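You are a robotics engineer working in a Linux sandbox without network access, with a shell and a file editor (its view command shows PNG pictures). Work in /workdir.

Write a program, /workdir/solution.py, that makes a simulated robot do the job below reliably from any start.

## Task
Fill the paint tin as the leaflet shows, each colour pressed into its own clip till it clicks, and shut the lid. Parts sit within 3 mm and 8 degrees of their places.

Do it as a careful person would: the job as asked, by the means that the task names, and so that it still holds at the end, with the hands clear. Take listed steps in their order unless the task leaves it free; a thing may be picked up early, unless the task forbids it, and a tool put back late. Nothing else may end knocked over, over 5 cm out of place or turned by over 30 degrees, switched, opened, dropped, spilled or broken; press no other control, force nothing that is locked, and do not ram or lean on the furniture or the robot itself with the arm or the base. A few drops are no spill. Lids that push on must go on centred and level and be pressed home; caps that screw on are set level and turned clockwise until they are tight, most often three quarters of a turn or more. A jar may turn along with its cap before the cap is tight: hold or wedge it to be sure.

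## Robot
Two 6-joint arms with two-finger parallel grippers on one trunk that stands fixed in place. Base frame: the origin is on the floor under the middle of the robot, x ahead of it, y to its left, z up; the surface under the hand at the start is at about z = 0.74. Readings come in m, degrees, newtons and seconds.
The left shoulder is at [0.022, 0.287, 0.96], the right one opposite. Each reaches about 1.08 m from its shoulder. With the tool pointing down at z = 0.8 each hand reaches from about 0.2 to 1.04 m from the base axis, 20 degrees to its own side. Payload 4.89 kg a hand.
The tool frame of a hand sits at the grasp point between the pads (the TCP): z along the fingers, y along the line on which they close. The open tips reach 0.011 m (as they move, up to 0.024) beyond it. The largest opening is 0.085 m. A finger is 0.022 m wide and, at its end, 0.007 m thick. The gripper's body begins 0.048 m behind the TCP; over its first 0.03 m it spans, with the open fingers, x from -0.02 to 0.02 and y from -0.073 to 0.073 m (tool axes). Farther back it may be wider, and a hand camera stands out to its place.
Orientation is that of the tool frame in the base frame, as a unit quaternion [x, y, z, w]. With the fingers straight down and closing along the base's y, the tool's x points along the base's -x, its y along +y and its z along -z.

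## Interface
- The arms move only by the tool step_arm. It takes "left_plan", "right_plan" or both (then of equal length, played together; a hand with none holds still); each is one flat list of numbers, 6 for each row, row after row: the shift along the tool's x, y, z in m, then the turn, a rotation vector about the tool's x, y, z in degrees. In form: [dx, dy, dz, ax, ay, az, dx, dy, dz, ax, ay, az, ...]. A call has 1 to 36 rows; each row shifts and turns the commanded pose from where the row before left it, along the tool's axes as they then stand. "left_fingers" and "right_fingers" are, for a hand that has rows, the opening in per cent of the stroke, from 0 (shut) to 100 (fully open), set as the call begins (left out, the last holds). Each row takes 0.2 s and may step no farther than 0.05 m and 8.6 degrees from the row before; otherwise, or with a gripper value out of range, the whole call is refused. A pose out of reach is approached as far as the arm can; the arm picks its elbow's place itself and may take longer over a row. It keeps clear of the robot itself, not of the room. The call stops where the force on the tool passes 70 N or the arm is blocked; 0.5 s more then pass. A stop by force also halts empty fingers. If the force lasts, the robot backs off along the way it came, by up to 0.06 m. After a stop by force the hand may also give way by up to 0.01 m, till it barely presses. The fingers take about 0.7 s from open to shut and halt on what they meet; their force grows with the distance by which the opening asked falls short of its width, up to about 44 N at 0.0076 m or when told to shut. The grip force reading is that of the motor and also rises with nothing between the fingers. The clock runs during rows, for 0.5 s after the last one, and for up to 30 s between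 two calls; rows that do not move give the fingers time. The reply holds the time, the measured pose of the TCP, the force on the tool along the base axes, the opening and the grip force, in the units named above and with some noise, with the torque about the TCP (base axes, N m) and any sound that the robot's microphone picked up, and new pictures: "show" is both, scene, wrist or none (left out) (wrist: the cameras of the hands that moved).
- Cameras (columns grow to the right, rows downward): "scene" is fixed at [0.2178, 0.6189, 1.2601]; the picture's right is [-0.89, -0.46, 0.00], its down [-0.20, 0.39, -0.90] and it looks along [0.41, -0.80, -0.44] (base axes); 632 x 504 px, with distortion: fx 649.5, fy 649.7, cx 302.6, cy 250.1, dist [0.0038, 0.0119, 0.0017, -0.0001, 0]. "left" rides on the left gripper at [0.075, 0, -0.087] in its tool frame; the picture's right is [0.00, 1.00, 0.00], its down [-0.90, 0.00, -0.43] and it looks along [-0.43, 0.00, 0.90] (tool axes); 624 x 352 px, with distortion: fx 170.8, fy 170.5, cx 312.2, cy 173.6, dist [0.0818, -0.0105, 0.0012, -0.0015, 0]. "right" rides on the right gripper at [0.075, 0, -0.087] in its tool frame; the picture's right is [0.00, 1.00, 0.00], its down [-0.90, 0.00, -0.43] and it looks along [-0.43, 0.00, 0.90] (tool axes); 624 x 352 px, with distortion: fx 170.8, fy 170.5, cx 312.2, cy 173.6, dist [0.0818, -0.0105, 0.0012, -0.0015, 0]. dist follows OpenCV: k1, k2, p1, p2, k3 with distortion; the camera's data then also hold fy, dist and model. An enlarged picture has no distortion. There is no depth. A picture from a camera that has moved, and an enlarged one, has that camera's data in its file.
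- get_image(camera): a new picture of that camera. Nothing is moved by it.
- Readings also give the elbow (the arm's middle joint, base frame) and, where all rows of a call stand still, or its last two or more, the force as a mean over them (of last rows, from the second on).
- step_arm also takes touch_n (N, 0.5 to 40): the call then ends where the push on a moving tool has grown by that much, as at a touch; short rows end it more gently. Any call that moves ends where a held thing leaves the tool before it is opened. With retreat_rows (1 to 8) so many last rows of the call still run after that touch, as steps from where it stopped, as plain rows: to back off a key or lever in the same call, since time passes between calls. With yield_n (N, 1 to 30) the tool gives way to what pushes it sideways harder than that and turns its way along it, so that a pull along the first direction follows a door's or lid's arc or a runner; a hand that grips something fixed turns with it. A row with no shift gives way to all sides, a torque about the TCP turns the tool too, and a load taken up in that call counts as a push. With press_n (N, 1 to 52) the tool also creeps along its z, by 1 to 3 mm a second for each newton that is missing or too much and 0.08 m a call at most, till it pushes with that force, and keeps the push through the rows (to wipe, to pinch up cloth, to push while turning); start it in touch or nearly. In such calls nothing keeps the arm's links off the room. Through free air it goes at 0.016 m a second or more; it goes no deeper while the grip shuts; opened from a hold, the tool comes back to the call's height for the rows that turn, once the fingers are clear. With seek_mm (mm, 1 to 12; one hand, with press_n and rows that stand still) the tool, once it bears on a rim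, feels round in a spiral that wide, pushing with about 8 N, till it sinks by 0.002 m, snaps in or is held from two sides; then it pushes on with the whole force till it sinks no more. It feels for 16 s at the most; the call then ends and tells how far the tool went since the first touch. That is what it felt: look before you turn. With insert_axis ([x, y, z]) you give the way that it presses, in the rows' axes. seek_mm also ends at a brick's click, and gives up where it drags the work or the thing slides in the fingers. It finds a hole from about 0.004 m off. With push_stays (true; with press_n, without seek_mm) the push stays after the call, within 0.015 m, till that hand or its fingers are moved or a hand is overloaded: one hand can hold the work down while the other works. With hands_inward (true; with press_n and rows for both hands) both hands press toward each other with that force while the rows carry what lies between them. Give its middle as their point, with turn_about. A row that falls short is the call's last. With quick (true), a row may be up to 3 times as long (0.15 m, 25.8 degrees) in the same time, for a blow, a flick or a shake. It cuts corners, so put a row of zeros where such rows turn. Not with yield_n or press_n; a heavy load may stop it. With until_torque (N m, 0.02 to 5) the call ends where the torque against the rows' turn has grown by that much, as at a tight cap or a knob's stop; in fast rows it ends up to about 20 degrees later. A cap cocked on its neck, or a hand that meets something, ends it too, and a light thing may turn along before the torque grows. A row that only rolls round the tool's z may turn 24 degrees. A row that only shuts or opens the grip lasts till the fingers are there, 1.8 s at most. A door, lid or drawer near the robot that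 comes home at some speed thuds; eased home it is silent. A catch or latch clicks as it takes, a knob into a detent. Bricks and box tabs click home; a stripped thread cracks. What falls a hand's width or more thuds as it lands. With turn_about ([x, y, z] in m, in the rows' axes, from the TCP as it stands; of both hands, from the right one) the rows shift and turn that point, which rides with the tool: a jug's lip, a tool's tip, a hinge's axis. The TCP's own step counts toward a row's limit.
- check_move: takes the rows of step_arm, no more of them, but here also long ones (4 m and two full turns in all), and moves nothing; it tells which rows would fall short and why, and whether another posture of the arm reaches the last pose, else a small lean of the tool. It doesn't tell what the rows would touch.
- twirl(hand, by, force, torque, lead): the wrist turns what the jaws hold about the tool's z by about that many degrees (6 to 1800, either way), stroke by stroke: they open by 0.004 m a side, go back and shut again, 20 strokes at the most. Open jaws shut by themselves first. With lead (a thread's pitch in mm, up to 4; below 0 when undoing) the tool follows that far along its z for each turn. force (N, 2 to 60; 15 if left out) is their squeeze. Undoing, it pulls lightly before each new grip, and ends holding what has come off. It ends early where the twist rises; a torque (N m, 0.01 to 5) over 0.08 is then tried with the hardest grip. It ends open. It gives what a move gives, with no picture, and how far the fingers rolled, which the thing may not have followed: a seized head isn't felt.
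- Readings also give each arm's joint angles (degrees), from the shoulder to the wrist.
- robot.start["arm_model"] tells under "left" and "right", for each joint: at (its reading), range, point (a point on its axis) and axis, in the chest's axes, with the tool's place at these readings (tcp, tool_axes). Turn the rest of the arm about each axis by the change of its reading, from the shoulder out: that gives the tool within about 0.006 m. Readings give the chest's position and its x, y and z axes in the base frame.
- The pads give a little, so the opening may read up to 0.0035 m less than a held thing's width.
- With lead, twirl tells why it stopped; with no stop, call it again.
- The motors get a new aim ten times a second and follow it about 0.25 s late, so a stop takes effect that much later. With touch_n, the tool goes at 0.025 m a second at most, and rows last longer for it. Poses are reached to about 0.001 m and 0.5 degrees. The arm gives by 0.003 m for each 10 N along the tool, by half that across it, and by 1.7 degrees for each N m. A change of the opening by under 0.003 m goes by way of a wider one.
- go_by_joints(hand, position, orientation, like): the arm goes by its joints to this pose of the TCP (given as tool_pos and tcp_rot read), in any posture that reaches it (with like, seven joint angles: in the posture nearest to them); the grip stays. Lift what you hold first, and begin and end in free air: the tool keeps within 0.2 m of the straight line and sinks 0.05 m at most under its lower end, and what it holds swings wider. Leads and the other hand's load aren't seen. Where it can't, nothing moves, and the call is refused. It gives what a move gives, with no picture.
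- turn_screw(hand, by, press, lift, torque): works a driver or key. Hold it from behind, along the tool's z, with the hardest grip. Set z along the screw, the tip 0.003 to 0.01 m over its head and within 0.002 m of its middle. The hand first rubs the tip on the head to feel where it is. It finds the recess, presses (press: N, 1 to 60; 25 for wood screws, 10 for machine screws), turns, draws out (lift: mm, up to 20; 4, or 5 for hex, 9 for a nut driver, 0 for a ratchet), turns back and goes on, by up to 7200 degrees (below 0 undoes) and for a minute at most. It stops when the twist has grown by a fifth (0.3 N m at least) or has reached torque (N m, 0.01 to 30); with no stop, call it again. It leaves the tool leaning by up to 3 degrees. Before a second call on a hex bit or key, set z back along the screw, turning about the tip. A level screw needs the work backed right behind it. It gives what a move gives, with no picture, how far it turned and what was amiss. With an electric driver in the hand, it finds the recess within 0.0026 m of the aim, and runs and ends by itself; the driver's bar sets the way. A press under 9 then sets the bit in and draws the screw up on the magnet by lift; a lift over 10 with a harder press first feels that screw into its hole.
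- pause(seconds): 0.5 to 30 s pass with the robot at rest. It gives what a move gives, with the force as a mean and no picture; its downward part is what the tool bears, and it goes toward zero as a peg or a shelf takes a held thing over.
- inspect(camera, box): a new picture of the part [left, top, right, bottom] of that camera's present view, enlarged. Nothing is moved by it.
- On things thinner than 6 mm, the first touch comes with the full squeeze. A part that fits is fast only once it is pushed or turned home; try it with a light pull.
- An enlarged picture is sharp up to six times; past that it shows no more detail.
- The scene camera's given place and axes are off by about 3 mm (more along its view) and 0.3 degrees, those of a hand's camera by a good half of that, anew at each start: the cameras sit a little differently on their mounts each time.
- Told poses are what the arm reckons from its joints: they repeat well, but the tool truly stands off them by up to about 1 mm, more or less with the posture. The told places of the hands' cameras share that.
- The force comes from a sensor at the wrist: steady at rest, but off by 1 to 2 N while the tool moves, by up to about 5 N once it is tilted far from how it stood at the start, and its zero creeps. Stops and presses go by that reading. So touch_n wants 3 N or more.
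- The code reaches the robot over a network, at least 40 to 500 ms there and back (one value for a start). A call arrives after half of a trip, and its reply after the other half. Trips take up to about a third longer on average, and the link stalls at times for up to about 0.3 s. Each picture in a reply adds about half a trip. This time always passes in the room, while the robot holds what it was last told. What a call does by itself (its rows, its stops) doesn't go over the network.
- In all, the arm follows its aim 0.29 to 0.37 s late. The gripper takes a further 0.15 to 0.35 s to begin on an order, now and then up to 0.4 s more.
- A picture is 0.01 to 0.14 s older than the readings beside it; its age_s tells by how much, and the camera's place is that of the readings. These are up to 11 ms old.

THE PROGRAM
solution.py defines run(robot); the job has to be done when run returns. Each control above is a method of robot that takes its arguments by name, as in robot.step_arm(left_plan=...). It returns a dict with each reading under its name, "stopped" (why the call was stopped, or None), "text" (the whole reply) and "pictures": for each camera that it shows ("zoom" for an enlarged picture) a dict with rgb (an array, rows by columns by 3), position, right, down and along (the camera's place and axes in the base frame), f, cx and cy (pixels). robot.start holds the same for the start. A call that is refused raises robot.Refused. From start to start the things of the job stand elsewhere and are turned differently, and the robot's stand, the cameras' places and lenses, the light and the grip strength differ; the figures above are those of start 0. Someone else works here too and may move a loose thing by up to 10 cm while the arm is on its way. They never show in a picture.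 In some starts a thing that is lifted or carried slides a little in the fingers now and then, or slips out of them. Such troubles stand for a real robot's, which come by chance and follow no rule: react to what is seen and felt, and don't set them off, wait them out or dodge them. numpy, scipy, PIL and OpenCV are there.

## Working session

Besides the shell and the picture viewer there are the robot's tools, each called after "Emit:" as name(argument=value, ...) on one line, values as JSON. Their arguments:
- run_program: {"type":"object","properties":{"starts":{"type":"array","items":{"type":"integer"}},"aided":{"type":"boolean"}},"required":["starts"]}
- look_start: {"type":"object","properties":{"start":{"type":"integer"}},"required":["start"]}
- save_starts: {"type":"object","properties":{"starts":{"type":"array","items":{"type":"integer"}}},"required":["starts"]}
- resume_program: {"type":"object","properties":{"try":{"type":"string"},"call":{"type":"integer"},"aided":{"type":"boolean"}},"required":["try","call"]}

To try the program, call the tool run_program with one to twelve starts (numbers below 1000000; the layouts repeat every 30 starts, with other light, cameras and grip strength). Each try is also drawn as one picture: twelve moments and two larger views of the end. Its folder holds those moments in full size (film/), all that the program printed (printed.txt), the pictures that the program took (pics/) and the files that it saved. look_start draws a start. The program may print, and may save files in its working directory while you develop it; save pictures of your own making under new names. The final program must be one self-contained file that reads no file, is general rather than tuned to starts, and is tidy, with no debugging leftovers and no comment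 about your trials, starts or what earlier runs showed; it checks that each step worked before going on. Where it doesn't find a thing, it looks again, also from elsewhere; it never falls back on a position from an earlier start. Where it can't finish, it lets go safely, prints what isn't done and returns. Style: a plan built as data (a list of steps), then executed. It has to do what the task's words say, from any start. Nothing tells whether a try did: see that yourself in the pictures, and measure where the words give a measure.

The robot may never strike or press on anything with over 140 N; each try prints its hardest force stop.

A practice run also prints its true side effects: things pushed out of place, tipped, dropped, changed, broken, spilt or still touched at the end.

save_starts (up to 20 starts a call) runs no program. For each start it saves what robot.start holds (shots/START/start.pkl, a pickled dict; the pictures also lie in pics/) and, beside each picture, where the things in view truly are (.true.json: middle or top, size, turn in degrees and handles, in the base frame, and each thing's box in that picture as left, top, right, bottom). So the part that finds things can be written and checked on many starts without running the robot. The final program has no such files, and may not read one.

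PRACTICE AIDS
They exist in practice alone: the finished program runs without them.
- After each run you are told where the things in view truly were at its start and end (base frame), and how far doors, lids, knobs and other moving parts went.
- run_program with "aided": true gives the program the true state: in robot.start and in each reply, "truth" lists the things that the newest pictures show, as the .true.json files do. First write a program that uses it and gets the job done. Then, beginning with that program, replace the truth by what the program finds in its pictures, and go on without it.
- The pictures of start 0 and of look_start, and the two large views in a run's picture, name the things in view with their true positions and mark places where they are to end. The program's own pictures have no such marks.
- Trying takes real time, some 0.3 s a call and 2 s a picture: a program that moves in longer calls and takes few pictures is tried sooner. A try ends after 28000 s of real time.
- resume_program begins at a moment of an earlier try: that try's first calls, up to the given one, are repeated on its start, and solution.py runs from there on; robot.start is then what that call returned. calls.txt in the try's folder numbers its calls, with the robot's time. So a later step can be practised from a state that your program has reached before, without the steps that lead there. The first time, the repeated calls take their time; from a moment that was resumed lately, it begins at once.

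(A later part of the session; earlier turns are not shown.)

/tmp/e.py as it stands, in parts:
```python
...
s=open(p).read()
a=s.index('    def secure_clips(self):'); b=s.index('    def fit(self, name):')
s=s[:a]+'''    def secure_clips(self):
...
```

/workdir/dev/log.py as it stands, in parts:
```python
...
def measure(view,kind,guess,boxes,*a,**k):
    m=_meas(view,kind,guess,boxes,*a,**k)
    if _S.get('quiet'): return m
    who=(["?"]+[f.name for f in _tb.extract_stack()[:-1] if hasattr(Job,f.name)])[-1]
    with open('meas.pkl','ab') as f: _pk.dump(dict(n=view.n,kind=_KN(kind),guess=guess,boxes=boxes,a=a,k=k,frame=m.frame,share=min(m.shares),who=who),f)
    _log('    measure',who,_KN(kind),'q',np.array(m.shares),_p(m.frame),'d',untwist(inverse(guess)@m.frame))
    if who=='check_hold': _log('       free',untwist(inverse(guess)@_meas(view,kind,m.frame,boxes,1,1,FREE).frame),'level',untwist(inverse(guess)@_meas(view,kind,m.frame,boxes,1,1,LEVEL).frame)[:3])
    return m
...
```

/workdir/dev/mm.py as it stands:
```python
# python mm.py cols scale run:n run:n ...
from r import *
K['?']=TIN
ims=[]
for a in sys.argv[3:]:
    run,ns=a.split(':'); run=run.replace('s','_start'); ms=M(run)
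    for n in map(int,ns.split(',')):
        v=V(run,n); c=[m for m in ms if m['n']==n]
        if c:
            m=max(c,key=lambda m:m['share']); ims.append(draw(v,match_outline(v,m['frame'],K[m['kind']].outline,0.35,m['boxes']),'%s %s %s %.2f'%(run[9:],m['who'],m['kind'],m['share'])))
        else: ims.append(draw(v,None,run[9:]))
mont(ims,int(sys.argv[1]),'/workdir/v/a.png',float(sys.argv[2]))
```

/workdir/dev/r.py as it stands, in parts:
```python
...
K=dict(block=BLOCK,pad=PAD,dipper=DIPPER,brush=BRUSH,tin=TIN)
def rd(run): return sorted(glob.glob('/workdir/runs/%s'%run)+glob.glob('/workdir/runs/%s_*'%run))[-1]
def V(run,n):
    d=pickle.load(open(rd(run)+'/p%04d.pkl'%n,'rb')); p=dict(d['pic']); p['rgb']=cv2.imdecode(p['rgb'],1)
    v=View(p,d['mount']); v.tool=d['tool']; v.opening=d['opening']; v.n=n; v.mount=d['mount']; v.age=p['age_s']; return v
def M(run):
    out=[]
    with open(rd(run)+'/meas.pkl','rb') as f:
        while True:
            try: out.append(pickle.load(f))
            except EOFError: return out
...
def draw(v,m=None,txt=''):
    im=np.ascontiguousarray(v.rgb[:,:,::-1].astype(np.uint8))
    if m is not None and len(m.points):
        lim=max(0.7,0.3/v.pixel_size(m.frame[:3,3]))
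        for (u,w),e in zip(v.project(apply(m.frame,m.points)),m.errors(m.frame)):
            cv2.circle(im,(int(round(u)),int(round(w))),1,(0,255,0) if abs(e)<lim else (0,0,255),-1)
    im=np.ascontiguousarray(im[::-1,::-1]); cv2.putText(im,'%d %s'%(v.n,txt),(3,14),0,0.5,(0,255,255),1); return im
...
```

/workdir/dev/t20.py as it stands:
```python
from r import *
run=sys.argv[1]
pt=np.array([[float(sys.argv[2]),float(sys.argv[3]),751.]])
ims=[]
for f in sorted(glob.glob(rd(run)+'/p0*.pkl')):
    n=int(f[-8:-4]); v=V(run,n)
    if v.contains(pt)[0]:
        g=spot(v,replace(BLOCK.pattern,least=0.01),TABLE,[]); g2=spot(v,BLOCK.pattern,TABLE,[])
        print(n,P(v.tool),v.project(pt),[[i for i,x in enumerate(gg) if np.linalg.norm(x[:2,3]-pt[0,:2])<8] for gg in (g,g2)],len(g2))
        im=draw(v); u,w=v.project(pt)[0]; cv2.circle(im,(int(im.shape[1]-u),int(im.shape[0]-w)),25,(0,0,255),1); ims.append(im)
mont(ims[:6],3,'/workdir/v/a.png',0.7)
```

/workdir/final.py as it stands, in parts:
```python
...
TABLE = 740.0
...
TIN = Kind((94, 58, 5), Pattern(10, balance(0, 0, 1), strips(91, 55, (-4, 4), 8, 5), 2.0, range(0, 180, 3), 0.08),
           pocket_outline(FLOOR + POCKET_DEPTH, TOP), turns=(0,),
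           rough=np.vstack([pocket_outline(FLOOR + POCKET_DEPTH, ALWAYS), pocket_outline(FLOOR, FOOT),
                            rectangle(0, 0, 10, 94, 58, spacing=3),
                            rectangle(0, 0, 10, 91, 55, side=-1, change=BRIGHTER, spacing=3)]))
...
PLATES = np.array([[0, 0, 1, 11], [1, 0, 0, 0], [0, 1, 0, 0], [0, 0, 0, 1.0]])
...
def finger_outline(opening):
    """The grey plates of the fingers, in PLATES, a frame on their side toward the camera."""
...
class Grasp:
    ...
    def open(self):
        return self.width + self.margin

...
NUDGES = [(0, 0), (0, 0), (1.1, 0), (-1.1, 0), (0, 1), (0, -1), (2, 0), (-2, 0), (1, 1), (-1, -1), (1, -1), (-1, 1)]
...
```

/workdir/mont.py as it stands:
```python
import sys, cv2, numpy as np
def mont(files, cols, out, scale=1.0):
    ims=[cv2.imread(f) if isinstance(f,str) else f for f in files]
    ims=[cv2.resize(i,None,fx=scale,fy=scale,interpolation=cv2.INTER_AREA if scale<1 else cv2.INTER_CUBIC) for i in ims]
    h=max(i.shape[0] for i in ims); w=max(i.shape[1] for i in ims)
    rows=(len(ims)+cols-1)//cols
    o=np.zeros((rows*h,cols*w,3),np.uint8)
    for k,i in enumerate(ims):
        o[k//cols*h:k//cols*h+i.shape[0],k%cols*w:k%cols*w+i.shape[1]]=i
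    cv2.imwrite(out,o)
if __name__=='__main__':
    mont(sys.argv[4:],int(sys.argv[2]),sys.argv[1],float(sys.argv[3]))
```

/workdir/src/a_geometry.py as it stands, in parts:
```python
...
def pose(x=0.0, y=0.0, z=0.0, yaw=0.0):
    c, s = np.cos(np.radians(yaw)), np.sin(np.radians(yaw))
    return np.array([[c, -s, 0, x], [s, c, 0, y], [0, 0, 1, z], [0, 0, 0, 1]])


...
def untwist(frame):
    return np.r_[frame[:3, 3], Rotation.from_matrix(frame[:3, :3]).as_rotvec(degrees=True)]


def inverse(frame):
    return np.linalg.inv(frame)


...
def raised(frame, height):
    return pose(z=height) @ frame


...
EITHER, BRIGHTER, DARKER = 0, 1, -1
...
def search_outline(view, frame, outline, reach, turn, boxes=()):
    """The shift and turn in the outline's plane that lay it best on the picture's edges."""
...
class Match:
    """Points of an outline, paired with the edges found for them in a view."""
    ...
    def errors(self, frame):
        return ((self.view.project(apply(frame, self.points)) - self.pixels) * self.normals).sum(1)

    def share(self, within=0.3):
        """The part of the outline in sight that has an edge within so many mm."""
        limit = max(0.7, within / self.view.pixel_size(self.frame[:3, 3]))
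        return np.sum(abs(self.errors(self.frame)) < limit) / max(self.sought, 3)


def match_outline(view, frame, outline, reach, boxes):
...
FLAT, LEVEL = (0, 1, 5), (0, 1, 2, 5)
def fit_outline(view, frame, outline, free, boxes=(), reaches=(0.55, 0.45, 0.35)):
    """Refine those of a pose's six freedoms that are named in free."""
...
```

View /workdir/v/a.png

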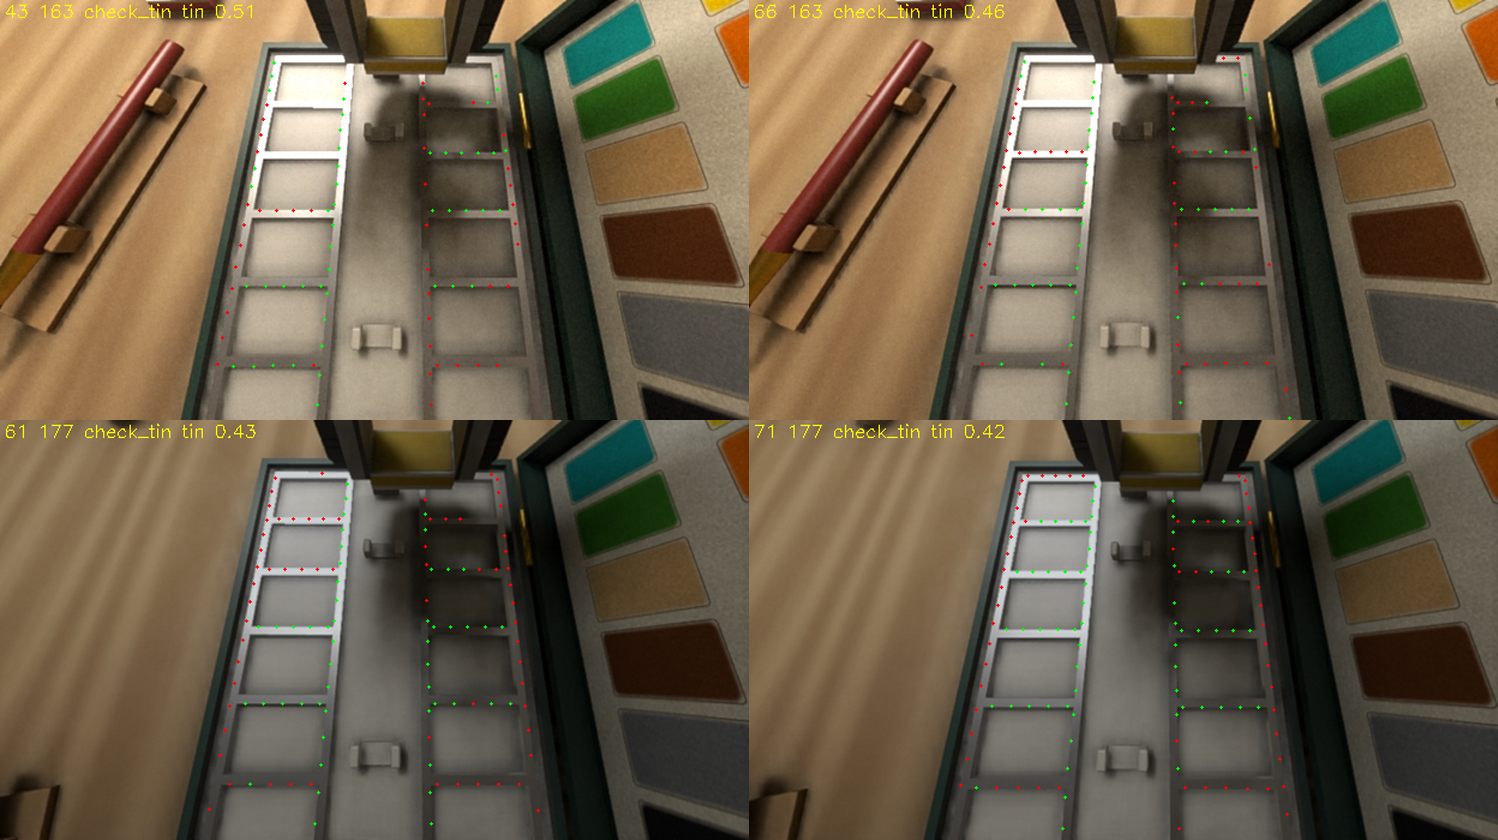

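```bash
cd /workdir/dev; cat > t30.py <<'EOF'
from r import *
import os
from multiprocessing import Pool
def one(d):
    run=os.path.basename(d); out=[]
    ms=[m for m in M(run) if m['who']=='check_tin'][:3]
    R=[]
    for m in ms:
        v=V(run,m['n'])
        best=max((measure(v,TIN,raised(m['frame'],z),m['boxes'],3,0.5,LEVEL) for z in (-3,-1.5,0,1.5,3)),key=lambda s:sum(s.shares))
        fr=measure(v,TIN,best.frame,m['boxes'],0.3,0,(0,1,2,3,4,5))
        R.append(np.r_[m['share'],min(best.shares),best.frame[2,3]-TABLE,min(fr.shares),untwist(inverse(best.frame)@fr.frame)[2:5]])
    v=V(run,ms[0]['n'])
    return run+' '+str(np.median(R,0))+' z '+str(np.array(R)[:,2])+' mount '+str(v.mount[:3,3])
for r in Pool(2).map(one,sorted(glob.glob('/workdir/runs/027*')+glob.glob('/workdir/runs/030*')+glob.glob('/workdir/runs/026*'))): print(r)
EOF
OMP_NUM_THREADS=1 python t30.py
```

```text
026_start13 [ 0.69  0.84  0.97  0.86  0.02 -0.19  0.36] z [0.69 1.08 0.97] mount [-0.13  1.06  0.21]
026_start69 [ 0.85  0.83  0.29  0.84 -0.   -0.06 -0.13] z [0.09 0.29 0.56] mount [-0.21  1.17  0.02]
026_start84 [ 0.83  0.82 -0.15  0.82  0.02 -0.1  -0.01] z [-0.26 -0.15 -0.13] mount [-0.54 -1.46 -0.46]
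027_start120 [ 0.83  0.85  0.84  0.85 -0.02 -0.19 -0.12] z [1.02 0.63 0.84] mount [ 0.13  1.44 -0.39]
027_start121 [ 0.91  0.9   0.37  0.9  -0.01 -0.08 -0.14] z [0.38 0.37 0.22] mount [0.07 0.61 1.48]
027_start122 [ 0.83  0.83  0.39  0.82 -0.01 -0.15 -0.04] z [0.39 0.07 0.5 ] mount [ 0.1  -1.85  1.14]
027_start124 [ 0.96  0.96  0.18  0.96  0.01  0.17 -0.02] z [0.18 0.04 0.32] mount [ 0.68 -1.05  2.38]
027_start125 [ 0.92  0.95 -0.05  0.95 -0.03 -0.25 -0.18] z [-0.   -0.09 -0.05] mount [-2.6   2.02  3.52]
027_start126 [ 0.89  0.89  0.32  0.91 -0.04 -0.06 -0.17] z [0.34 0.12 0.32] mount [ 1.69 -0.2   0.36]
027_start127 [ 0.88  0.88 -0.63  0.88  0.03  0.24  0.13] z [-0.63 -0.43 -0.66] mount [-1.07 -0.05  0.43]
027_start128 [ 0.92  0.92  0.2   0.92 -0.06 -0.22  0.03] z [-0.02  0.32  0.2 ] mount [0.16 1.51 0.7 ]
027_start130 [ 0.68  0.83  1.2   0.82  0.17 -0.25 -0.23] z [1.28 0.97 1.2 ] mount [2.53 0.05 0.89]
027_start131 [ 0.92  0.91  0.17  0.91  0.01 -0.36  0.1 ] z [0.98 0.17 0.03] mount [-0.09 -0.78  4.24]
027_start146 [ 0.81  0.82 -0.23  0.85 -0.06 -0.48  0.17] z [-0.09 -0.36 -0.23] mount [1.34 0.85 1.22]
027_start149 [ 0.93  0.93  0.41  0.92 -0.01  0.18 -0.  ] z [0.37 0.44 0.41] mount [-0.02 -0.89 -2.36]
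030_start153 [ 0.79  0.91  0.78  0.88  0.    0.03 -0.41] z [0.78 0.56 0.78] mount [ 0.1   0.76 -0.89]
030_start159 [ 0.86  0.86  0.24  0.87  0.03 -0.18 -0.22] z [0.14 0.24 0.32] mount [-0.45 -0.38  3.96]
030_start162 [ 0.79  0.87  0.95  0.86  0.01 -0.    0.05] z [0.9  0.95 1.11] mount [-2.33  1.06 -2.36]
030_start163 [ 0.51  0.83  2.28  0.82  0.02 -0.42 -0.08] z [2.22 2.29 2.28] mount [-1.14  2.46  2.58]
030_start164 [ 0.85  0.89 -0.2   0.89  0.01  0.06 -0.14] z [-0.2  -0.31  0.14] mount [-0.19 -0.64 -0.42]
030_start165 [ 0.88  0.89 -0.41  0.84  0.04  0.01  0.15] z [-0.58 -0.39 -0.41] mount [ 0.55 -0.03  1.02]
030_start166 [ 0.77  0.87  0.96  0.86 -0.03 -0.27  0.02] z [1.09 0.96 0.95] mount [-0.6  -0.12 -3.37]
030_start167 [ 0.89  0.88  0.12  0.86 -0.03 -0.28 -0.12] z [0.12 0.09 0.21] mount [ 2.2   0.18 -0.93]
030_start172 [ 0.87  0.92  0.68  0.9  -0.02 -0.04  0.  ] z [0.67 0.68 0.69] mount [-0.75  1.51  2.35]
030_start173 [ 0.85  0.85  0.57  0.85 -0.    0.04 -0.06] z [0.57 0.47 0.67] mount [ 2.33  2.56 -1.47]
030_start174 [ 0.91  0.93  0.41  0.93 -0.06 -0.24  0.15] z [0.5  0.37 0.41] mount [-0.8   0.9  -1.61]
030_start177 [ 0.43  0.81  1.57  0.81 -0.08 -0.3   0.01] z [1.71 1.57 1.44] mount [1.27 1.01 4.44]
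```

```bash
cd /workdir/dev; cat > t31.py <<'EOF'
from r import *
ims=[]
for run in sys.argv[1:]:
    v=V(run,3); outline, plates = finger_outline(v.opening), v.tool @ PLATES
    fits = [fit_outline(v, search_outline(v, plates @ pose(z=depth), outline, 7, 0), outline,(0, 1, 2), reaches=(0.9, 0.6, 0.4)) for depth in (-4.5,-3, -1.5, 0, 1.5, 3,4.5)]
    print(run,v.opening)
    for f in fits: print('  ',(inverse(v.tool)@plates@inverse(f.frame)@v.tool)[:3,3],'%.2f %.2f rms %.2f'%(f.share(),f.share(0.1),np.median(abs(f.errors(f.frame)))))
    ims.append(draw(v,max(fits[1:-1],key=Match.share),run))
mont(ims,1,'/workdir/v/a.png',1.8)
EOF
python t31.py 030_start163 030_start177; for s in 163 177; do grep -E "home |  free" ../runs/030_start$s/log.txt | awk 'NR%5==1' | head -8 | sed -E 's/ +/ /g'; grep " home " ../runs/030_start$s/log.txt; done
```

```text
030_start163 85.1
   [ 4.25  4.11 -6.07] 0.42 0.38 rms 0.12
   [ 3.47  3.64 -1.2 ] 0.48 0.41 rms 0.21
   [ 1.95  2.6  -6.96] 0.37 0.25 rms 0.70
   [-0.94  2.14 -2.4 ] 0.58 0.46 rms 0.42
   [-0.94  2.14 -2.4 ] 0.58 0.46 rms 0.42
   [-3.33 -1.13  1.27] 0.74 0.70 rms 0.33
   [-4.4  -0.36  2.44] 0.98 0.95 rms 0.11
030_start177 85.1
   [ 4.75  5.16 -8.16] 0.37 0.36 rms 0.07
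   [ 3.77  4.53 -6.7 ] 0.37 0.33 rms 0.23
   [ 0.62 -2.83 -1.36] 0.52 0.40 rms 0.33
   [-0.43  3.05 -0.15] 0.45 0.35 rms 0.63
   [-2.82  1.26  3.57] 0.77 0.64 rms 0.48
   [-2.83 -0.27  3.64] 0.73 0.52 rms 0.42
   [-3.91  0.49  4.79] 0.94 0.88 rms 0.14
 40 74.6 free [ 0.76 0.53 1.77 -0.14 -0.09 -0.27] level [0.72 0.55 1.74]
 54 116.2 free [ 0.02 -0.1 0.07 -0.43 -0.21 0.24] level [-0.08 -0.02 -0.01]
 55 119.2 press_home cpu 34
 72 158.5 free [ 6.84 -0.07 4.14 -0.01 0.46 -0.18] level [ 7.02 -0.08 4.25]
 87 183.7 free [-0.61 -1.33 1.83 -0.31 0.11 0.08] level [-0.56 -1.28 1.8 ]
 114 248.0 free [-0.88 -0.81 1.76 0.02 0.15 0. ] level [-0.81 -0.82 1.71]
 141 312.6 free [-0.74 -0.7 1.73 0.21 0.1 -0.04] level [-0.69 -0.73 1.7 ]
 168 377.1 free [-0.75 -0.82 1.61 0.42 0.08 0.01] level [-0.72 -0.89 1.58]
  58  123.5   home False [-0.16 -0.16  5.49  0.06 -0.38 -0.01]
  76  166.6   home True [0.19 0.32 1.69 0.17 0.03 0.24]
 58 139.5 free [-0.22 0.76 1.32 0.34 -0.06 -0.25] level [-0.25 0.7 1.34]
 85 210.6 free [-0.59 1.23 1.48 0.19 0.02 -0.27] level [-0.58 1.19 1.47]
 94 234.0 free [ 0.17 0.11 -0.13 0.24 -0. 0.06] level [ 0.17 0.07 -0.13]
 95 236.6 press_home cpu 70
 114 278.2 free [-0.85 -0.42 3.25 0.16 -1.99 -0.8 ] level [-3.13 -0.06 0.56]
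 132 318.2 free [ 0.86 -0.52 5.25 -0.03 -3.32 -0.1 ] level [-3.09 0.16 0.64]
 159 388.3 free [-0.88 -0.42 2.82 0.48 -1.9 -0.51] level [-3.07 -0.13 0.25]
 186 460.7 free [-0.84 -0.5 2.68 0.43 -1.83 -0.57] level [-2.95 -0.21 0.2 ]
  98  242.0   home True [-0.09  0.14  1.59 -0.01 -0.02  0.26]
```

View /workdir/v/a.png

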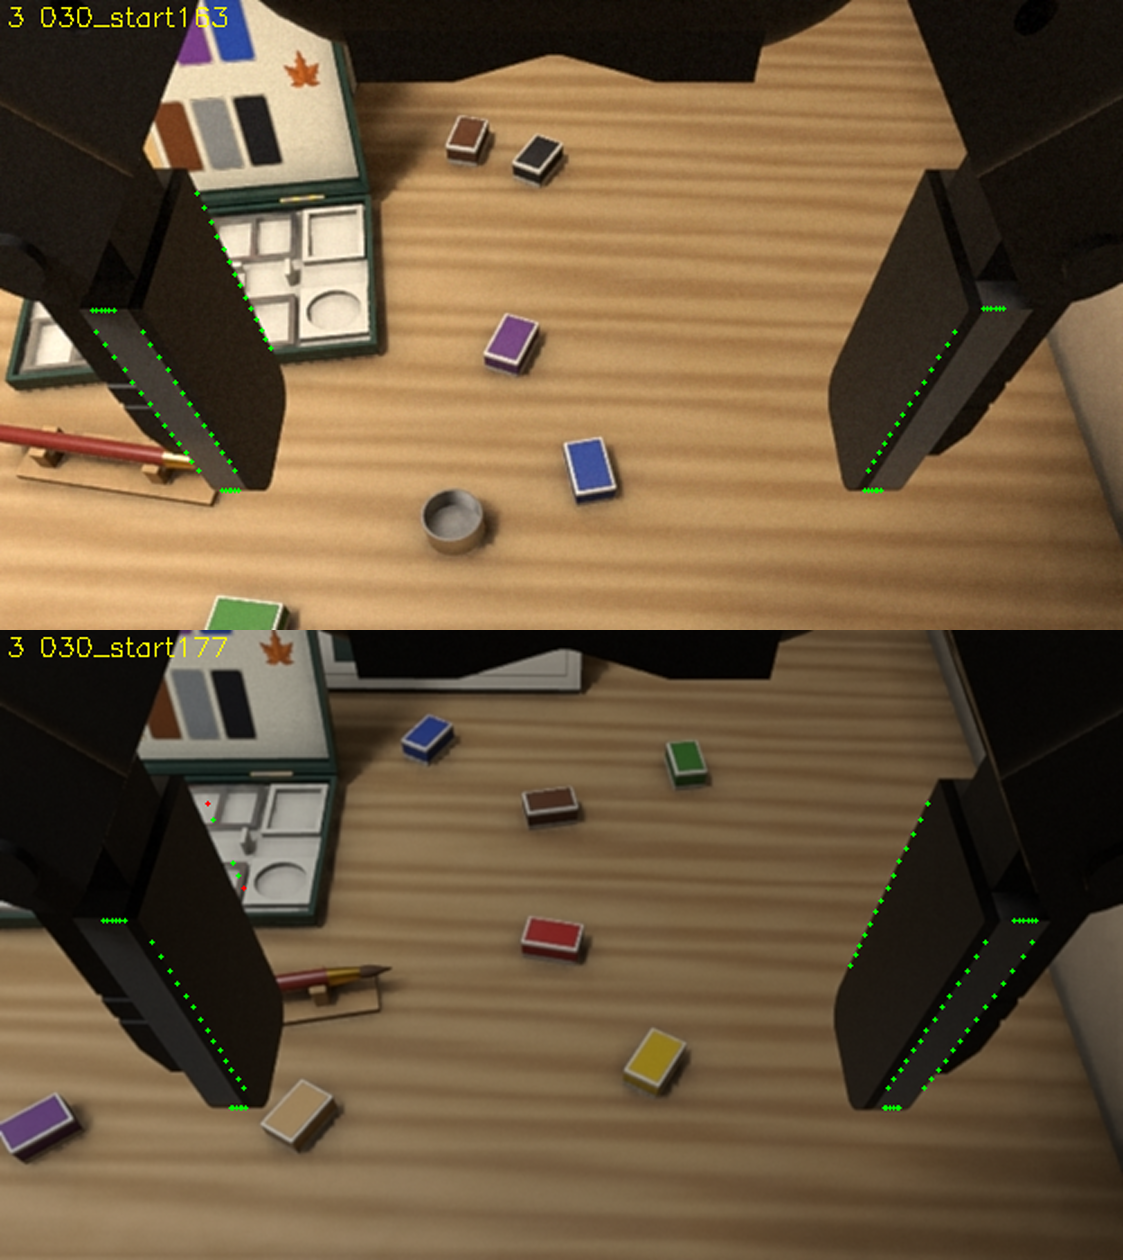

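```bash
cd /workdir/dev; cat > t31.py <<'EOF'
from r import *
import os,re,time
from multiprocessing import Pool
def one(a):
    run,n=a
    try: v=V(run,n)
    except Exception: return None
    outline, plates = finger_outline(v.opening), v.tool @ PLATES
    t=time.time()
    fits = [fit_outline(v, search_outline(v, plates @ pose(z=depth), outline, 9, 0), outline,(0, 1, 2), reaches=(0.9, 0.6, 0.4)) for depth in range(-8,9)]
    b=max(fits,key=lambda f:f.share()); o=[f.share() for f in fits if np.linalg.norm(f.frame-b.frame)>0.6]
    tips = match_outline(v, b.frame, outline[outline[:, 7] == BRIGHTER], 0.8, ())
    return run,n,(inverse(v.tool)@plates@inverse(b.frame)@v.tool)[:3,3],b.share(),max(o),tips.share(0.5),time.time()-t
jobs=[];old={}
for d in sorted(glob.glob('/workdir/runs/0[23]*')):
    if not os.path.exists(d+'/log.txt'): continue
    for l in open(d+'/log.txt'):
        m=re.match(r' *(\d+) +\S+ calibrate \w+ (\w+) \[(.*)\]',l)
        if m: jobs.append((os.path.basename(d),int(m[1]))); old[jobs[-1]]=np.array(m[3].split(),float)
R=[r for r in Pool(2).map(one,jobs) if r]
print(len(R),np.sort([r[3] for r in R])[:12],np.sort([r[4] for r in R])[-12:],np.sort([r[5] for r in R])[:5],R[0][6],np.std([r[2] for r in R],0))
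for r in R:
    if np.linalg.norm(r[2]-old[r[:2]])>0.3 or r[3]<0.85: print(r[:3],old[r[:2]],np.array(r[3:]))
EOF
OMP_NUM_THREADS=1 python t31.py
cat > t32.py <<'EOF'
from r import *
import re
for run in sys.argv[1:]:
    ms=M(run); homes=[(int(l.split()[0]),l.split()[3]) for l in open(rd(run)+'/log.txt') if ' home ' in l]
    k=0; out=[]
    for i,m in enumerate(ms):
        if m['who']=='check_tin' and ms[i+1:] and ms[i+1]['who']=='check_hold':
            h=ms[i+1]; ok=[o for n,o in homes if 0<n-h['n']<7]
            if not ok: k=0; continue
            v=V(run,m['n']); s0=measure(v,TIN,m['frame'],m['boxes'],1,0.3); s=measure(v,TIN,m['frame'],m['boxes'],1,0.3,LEVEL); dz=s.frame[2,3]-TABLE
            w=V(run,h['n']); w.frame=raised(w.frame,-dz); b=measure(w,K[h['kind']],h['guess'],h['boxes'],5,4)
            d=(inverse(s0.frame)@h['frame']-inverse(raised(s.frame,-dz))@b.frame)[:2,3]
            out.append('%s%s %s dz%.1f new%+.1f'%(h['kind'][:2],NUDGES[k],ok[0][0],dz,d[0])); k=0 if ok[0]=='True' else k+1
    print(run,' | '.join(out))
EOF
python t32.py 027_start130 030_start166 026_start69 030_start153 027_start127
```

```text
71 [0.9  0.91 0.93 0.93 0.93 0.93 0.94 0.94 0.94 0.94 0.94 0.94] [0.76 0.77 0.77 0.77 0.77 0.78 0.78 0.78 0.79 0.79 0.79 0.82] [0.92 1.   1.   1.   1.  ] 1.551567554473877 [1.42 1.09 1.87]
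('030_start153', 110, array([-3.88,  1.49, -0.17])) [-3.51  1.23 -0.62] [1.   0.76 1.   1.58]
('030_start163', 3, array([-4.4 , -0.36,  2.45])) [-3.33 -1.13  1.27] [0.98 0.74 1.   1.56]
('030_start177', 3, array([-3.91,  0.49,  4.79])) [-2.82  1.26  3.57] [0.94 0.77 1.   1.06]
027_start130 bl(0, 0) F dz1.3 new-0.8 | bl(0, 0) F dz1.0 new-0.6 | bl(1.1, 0) F dz1.2 new-0.7 | bl(-1.1, 0) T dz1.2 new-0.7 | bl(0, 0) T dz1.4 new-1.0 | bl(0, 0) F dz1.4 new-1.0 | bl(0, 0) F dz1.2 new-0.9 | bl(1.1, 0) F dz1.3 new-0.9 | bl(-1.1, 0) T dz1.1 new-0.8 | bl(0, 0) F dz1.2 new-0.7 | bl(0, 0) T dz1.1 new-0.6 | bl(0, 0) T dz1.3 new-0.6 | bl(0, 0) T dz0.8 new+0.5 | bl(0, 0) T dz1.0 new-0.6 | bl(0, 0) F dz1.0 new-0.8 | bl(0, 0) T dz1.1 new-0.8 | bl(0, 0) T dz1.4 new-1.1 | bl(0, 0) T dz1.2 new-0.7 | bl(0, 0) T dz0.6 new+0.3 | bl(0, 0) T dz0.5 new+0.4 | di(0, 0) T dz1.0 new+0.5 | pa(0, 0) T dz-0.1 new-0.0 | br(0, 0) T dz1.6 new-1.1
030_start166 bl(0, 0) T dz1.1 new-0.7 | bl(0, 0) T dz1.0 new-0.7 | bl(0, 0) T dz1.0 new-0.7 | bl(0, 0) T dz1.1 new-0.7 | bl(0, 0) T dz0.7 new+0.4 | bl(0, 0) T dz0.6 new+0.3 | bl(0, 0) T dz0.7 new-0.4 | bl(0, 0) T dz0.9 new-0.7 | bl(0, 0) T dz1.1 new-0.9 | bl(0, 0) T dz0.8 new-0.5 | bl(0, 0) T dz0.6 new+0.3 | bl(0, 0) T dz0.7 new+0.3 | di(0, 0) F dz0.8 new+0.6 | di(0, 0) T dz1.0 new+0.5 | pa(0, 0) F dz0.9 new+0.6 | pa(0, 0) F dz0.8 new+0.5 | pa(1.1, 0) F dz1.0 new+0.6 | pa(-1.1, 0) F dz0.4 new+0.3 | pa(0, 1) F dz0.9 new+0.5 | pa(0, -1) F dz0.8 new+0.6 | pa(2, 0) T dz0.9 new+0.5 | br(0, 0) T dz0.9 new-0.5
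026_start69 bl(0, 0) T dz0.1 new-0.1 | bl(0, 0) T dz0.3 new-0.2 | bl(0, 0) T dz0.5 new-0.4 | bl(0, 0) T dz0.6 new-0.4 | bl(0, 0) T dz0.5 new-0.2 | bl(0, 0) T dz0.5 new+0.3 | bl(0, 0) T dz0.4 new-0.4 | bl(0, 0) T dz0.6 new-0.3 | bl(0, 0) F dz0.6 new+0.2 | bl(0, 0) F dz0.6 new+0.5 | bl(1.1, 0) T dz0.8 new+0.1 | di(0, 0) F dz0.5 new+0.3 | di(0, 0) F dz0.6 new+0.3 | di(1.1, 0) T dz0.4 new+0.3 | pa(0, 0) F dz-0.6 new-0.2 | pa(0, 0) F dz0.6 new+0.2 | pa(1.1, 0) F dz0.5 new+0.2 | pa(-1.1, 0) F dz0.6 new+0.4 | pa(0, 1) T dz0.6 new+0.2 | br(0, 0) T dz0.5 new-0.3
030_start153 bl(0, 0) T dz0.8 new-0.4 | bl(0, 0) T dz0.6 new-0.4 | bl(0, 0) T dz0.8 new-0.5 | bl(0, 0) T dz0.9 new+0.4 | bl(0, 0) T dz1.1 new-0.5 | bl(0, 0) T dz0.9 new+0.5 | bl(0, 0) T dz0.5 new-0.3 | bl(0, 0) T dz1.0 new-0.8 | bl(0, 0) T dz1.2 new-0.9 | bl(0, 0) T dz1.0 new-0.1 | bl(0, 0) T dz1.5 new+0.7 | bl(0, 0) T dz1.2 new+0.6 | di(0, 0) T dz0.7 new+0.3 | pa(0, 0) T dz0.6 new-0.0 | br(0, 0) T dz0.8 new-0.4
027_start127 bl(0, 0) T dz-0.6 new-0.0 | bl(0, 0) T dz-0.4 new-0.1 | bl(0, 0) T dz-0.7 new-0.2 | bl(0, 0) T dz-0.6 new-0.3 | bl(0, 0) T dz-0.6 new-0.4 | bl(0, 0) T dz-0.6 new-0.4 | bl(0, 0) T dz-0.6 new+0.2 | bl(0, 0) T dz-0.8 new+0.1 | bl(0, 0) T dz-0.8 new-0.2 | bl(0, 0) T dz-0.6 new-0.3 | bl(0, 0) T dz-0.4 new-0.3 | bl(0, 0) T dz-0.5 new-0.4 | di(0, 0) T dz-0.6 new-0.5 | pa(0, 0) T dz-0.0 new-0.0 | br(0, 0) T dz-0.3 new-3.9
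```

```bash
cd /workdir; awk '$1>=70' runs/030_start162/log.txt | grep -v "  free" | grep -vE "look_around|identify (pad|dipper)" | sed -E 's/ +/ /g; s/as was asked.*as the tool//; s/ d \[.*//' | cut -c1-150 | awk '!/identify/ || /\[ ?(7[0-3][0-9]|69[0-9])\.[0-9]* +[4-7][0-9]\./' ; cd dev; python t20.py 030_start162 724 59
```

```text
 70 117.2 fit red cpu 30
 70 117.2 pick ('red', 'right', 30, 'lean 0', True, 2, None) cpu 30
 73 123.0 measure confirm block q [1. 1.] [ 532.3 -281.64 740. 170.04 0. ]
 73 123.0 colour [0.77 0.27 0.27] red [ 532.3 -281.64]
 77 128.2 measure check_hold block q [1. 1.] [ 532.61 -281.61 740. 170.74 0.11]
 77 128.2 measure check_hold block q [1. 1.] [ 532.45 -281.59 740.23 170.71 0.11]
 77 128.2 measure check_hold block q [1. 1.] [ 532.45 -281.59 740.23 170.71 0.11]
 77 128.2 measure check_hold block q [1. 1.] [ 532.45 -281.59 740.23 170.71 0.11]
 77 128.2 measure check_hold block q [1. 1.] [ 532.45 -281.59 740.23 170.71 0.11]
 78 131.1 opening 29.9
 78 131.1 insert cpu 31
 80 135.6 measure check_tin tin q [0.54 0.7 ] [727.07 -98. 740. -97.71 0. ]
 80 135.6 find_tin cpu 31
 81 140.2 step_arm stopped: None ['heard: thud'] [ 700.8 -179.4 1089.6] [0.7, 1.0, -0.6] 0.0177
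 83 140.2 measure spot_tin tin q [0.5 0.63] [ 725.95 -107.15 740. 82.29 0. ]
 83 140.2 measure spot_tin tin q [0.96 0.98] [727.12 -98.3 740. -97.71 0. ]
 84 145.3 step_arm stopped: 1 (right hand): the held thing left the tool; the commanded pose is now the measured one [] [ 700.8 -179.3 1089.5] [1.0, 1
 84 145.3 TROUBLE insert stopped in row 1 (right hand): the held thing left the tool
 84 145.3 recover cpu 36
 85 146.8 find_again red cpu 36
 85 146.8 look_closely red cpu 36
 94 160.8 height red inf
 94 160.8 fallen [88, 90, 92, 94] score 0.73 [ 689.42 -132.57 749.86] tilt 141
 94 160.8 search 130 3 cpu 60
 100 207.3 look_closely red cpu 68
 108 218.6 height red inf
 108 218.6 fallen [102, 104, 106, 108] score 0.64 [ 758.79 -121.09 745.45] tilt 177
 108 218.6 look_closely red cpu 86
 116 246.8 height red inf
 116 246.8 fallen [110, 112, 114, 116] score 0.71 [704.52 -21.87 749.94] tilt 139
 116 246.8 look_closely red cpu 111
 124 283.0 height red inf
 124 283.0 fallen [118, 120, 122, 124] score 0.72 [698.36 -42.71 749.57] tilt 148
 124 283.0 look_closely red cpu 134
 132 319.6 height red inf
 132 319.6 fallen [126, 128, 130, 132] score 0.46 [ 607.48 -109.36 767.77] tilt 88
 132 319.6 look_closely red cpu 156
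 140 354.9 height red inf
 140 354.9 fallen [134, 136, 138, 140] score 0.56 [ 666.61 -323.3 759.09] tilt 52
 140 354.9 look_closely red cpu 175
 148 387.7 height red inf
 148 387.7 fallen [142, 144, 146, 148] score 0.53 [ 758.78 -264.42 757.56] tilt 56
 148 387.7 search 400 12 cpu 192
 173 496.0 TROUBLE find_again the red was not found again
 173 496.0 recover cpu 219
 173 496.0 park cpu 219
5 [ 700.6  -180.04 1089.5     0.01    0.14] [[495.72 237.87]] [[], []] 11
10 [ 700.15   29.74 1089.4    -0.16   15.05] [[338.99 164.37]] [[], []] 8
26 [699.84 150.78 999.31  89.95   0.05] [[286.65 134.62]] [[], []] 5
27 [699.85 150.68 999.41  89.95   0.04] [[466.02 160.61]] [[], []] 3
29 [699.85 150.68 999.41  89.95   0.04] [[228.55 189.08]] [[], []] 2
53 [764.87  63.41 815.79  97.09   0.41] [[575.87 193.36]] [[], []] 1
82 [ 700.97 -179.32 1089.28    0.22    0.16] [[495.32 238.43]] [[], []] 9
83 [ 701.07 -179.41 1089.18    0.23    0.15] [[612.52 188.93]] [[], []] 2
98 [850.06 -73.5  999.43 179.79   0.24] [[201.45 340.84]] [[], []] 2
100 [ 700.91 -224.35  999.67    0.25    0.33] [[580.28 257.54]] [[], []] 8
110 [ 762.73 -220.46  889.67    0.18    0.07] [[577.65 138.2 ]] [[], []] 3
114 [808.48  59.67 890.22   0.16   0.11] [[601.15 149.95]] [[], []] 1
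116 [ 852.33 -220.24  890.17   -0.28    0.07] [[552.78  47.05]] [[], []] 3
118 [ 647.65 -219.95  889.88   -0.3     0.07] [[474.02 334.65]] [[], []] 1
122 [ 737.33 -220.1   890.11    0.15    0.21] [[454.14 234.82]] [[], []] 5
124 [738.8   60.01 889.42  -0.09   0.17] [[521.74 226.5 ]] [[], []] 7
130 [ 680.13 -319.95  889.55   -0.05    0.09] [[537.61 298.61]] [[], []] 5
154 [775.15   0.14 999.37 179.75   0.2 ] [[258.61 282.26]] [[], []] 8
160 [ 476.37   75.21 1000.24   89.81    0.26] [[ 66.55 219.9 ]] [[], []] 2
162 [850.29 -75.2  999.5  179.82   0.19] [[200.94 340.51]] [[], []] 2
170 [699.91 150.75 998.81  89.8    0.26] [[285.74 135.5 ]] [[], []] 4
```

View /workdir/v/a.png

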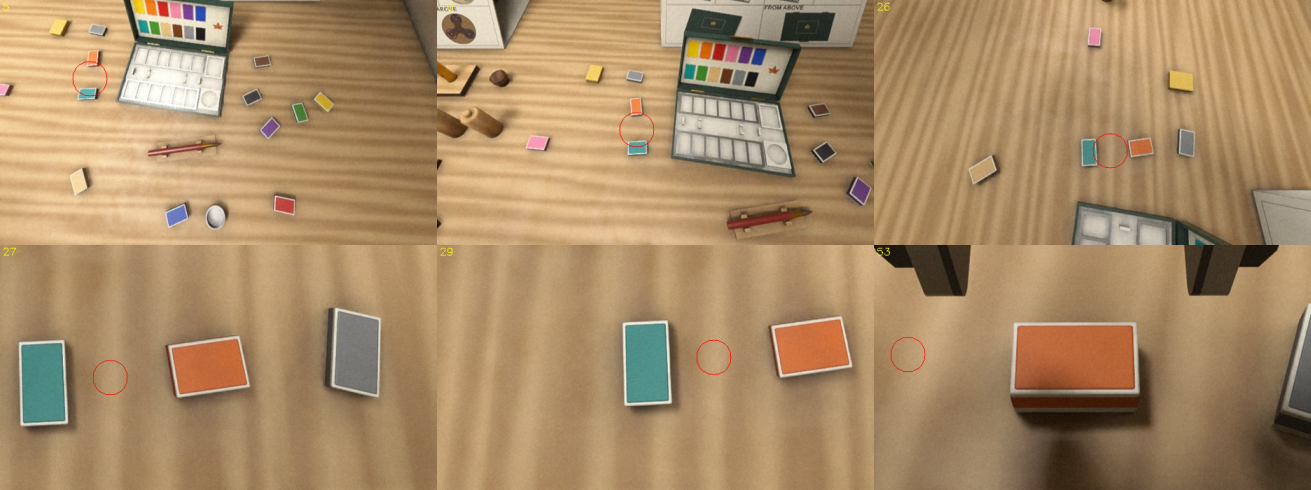

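```bash
cd /workdir/dev; python mm.py 2 1.0 030s162:80,82,154,170
```

```text
(no output)
```

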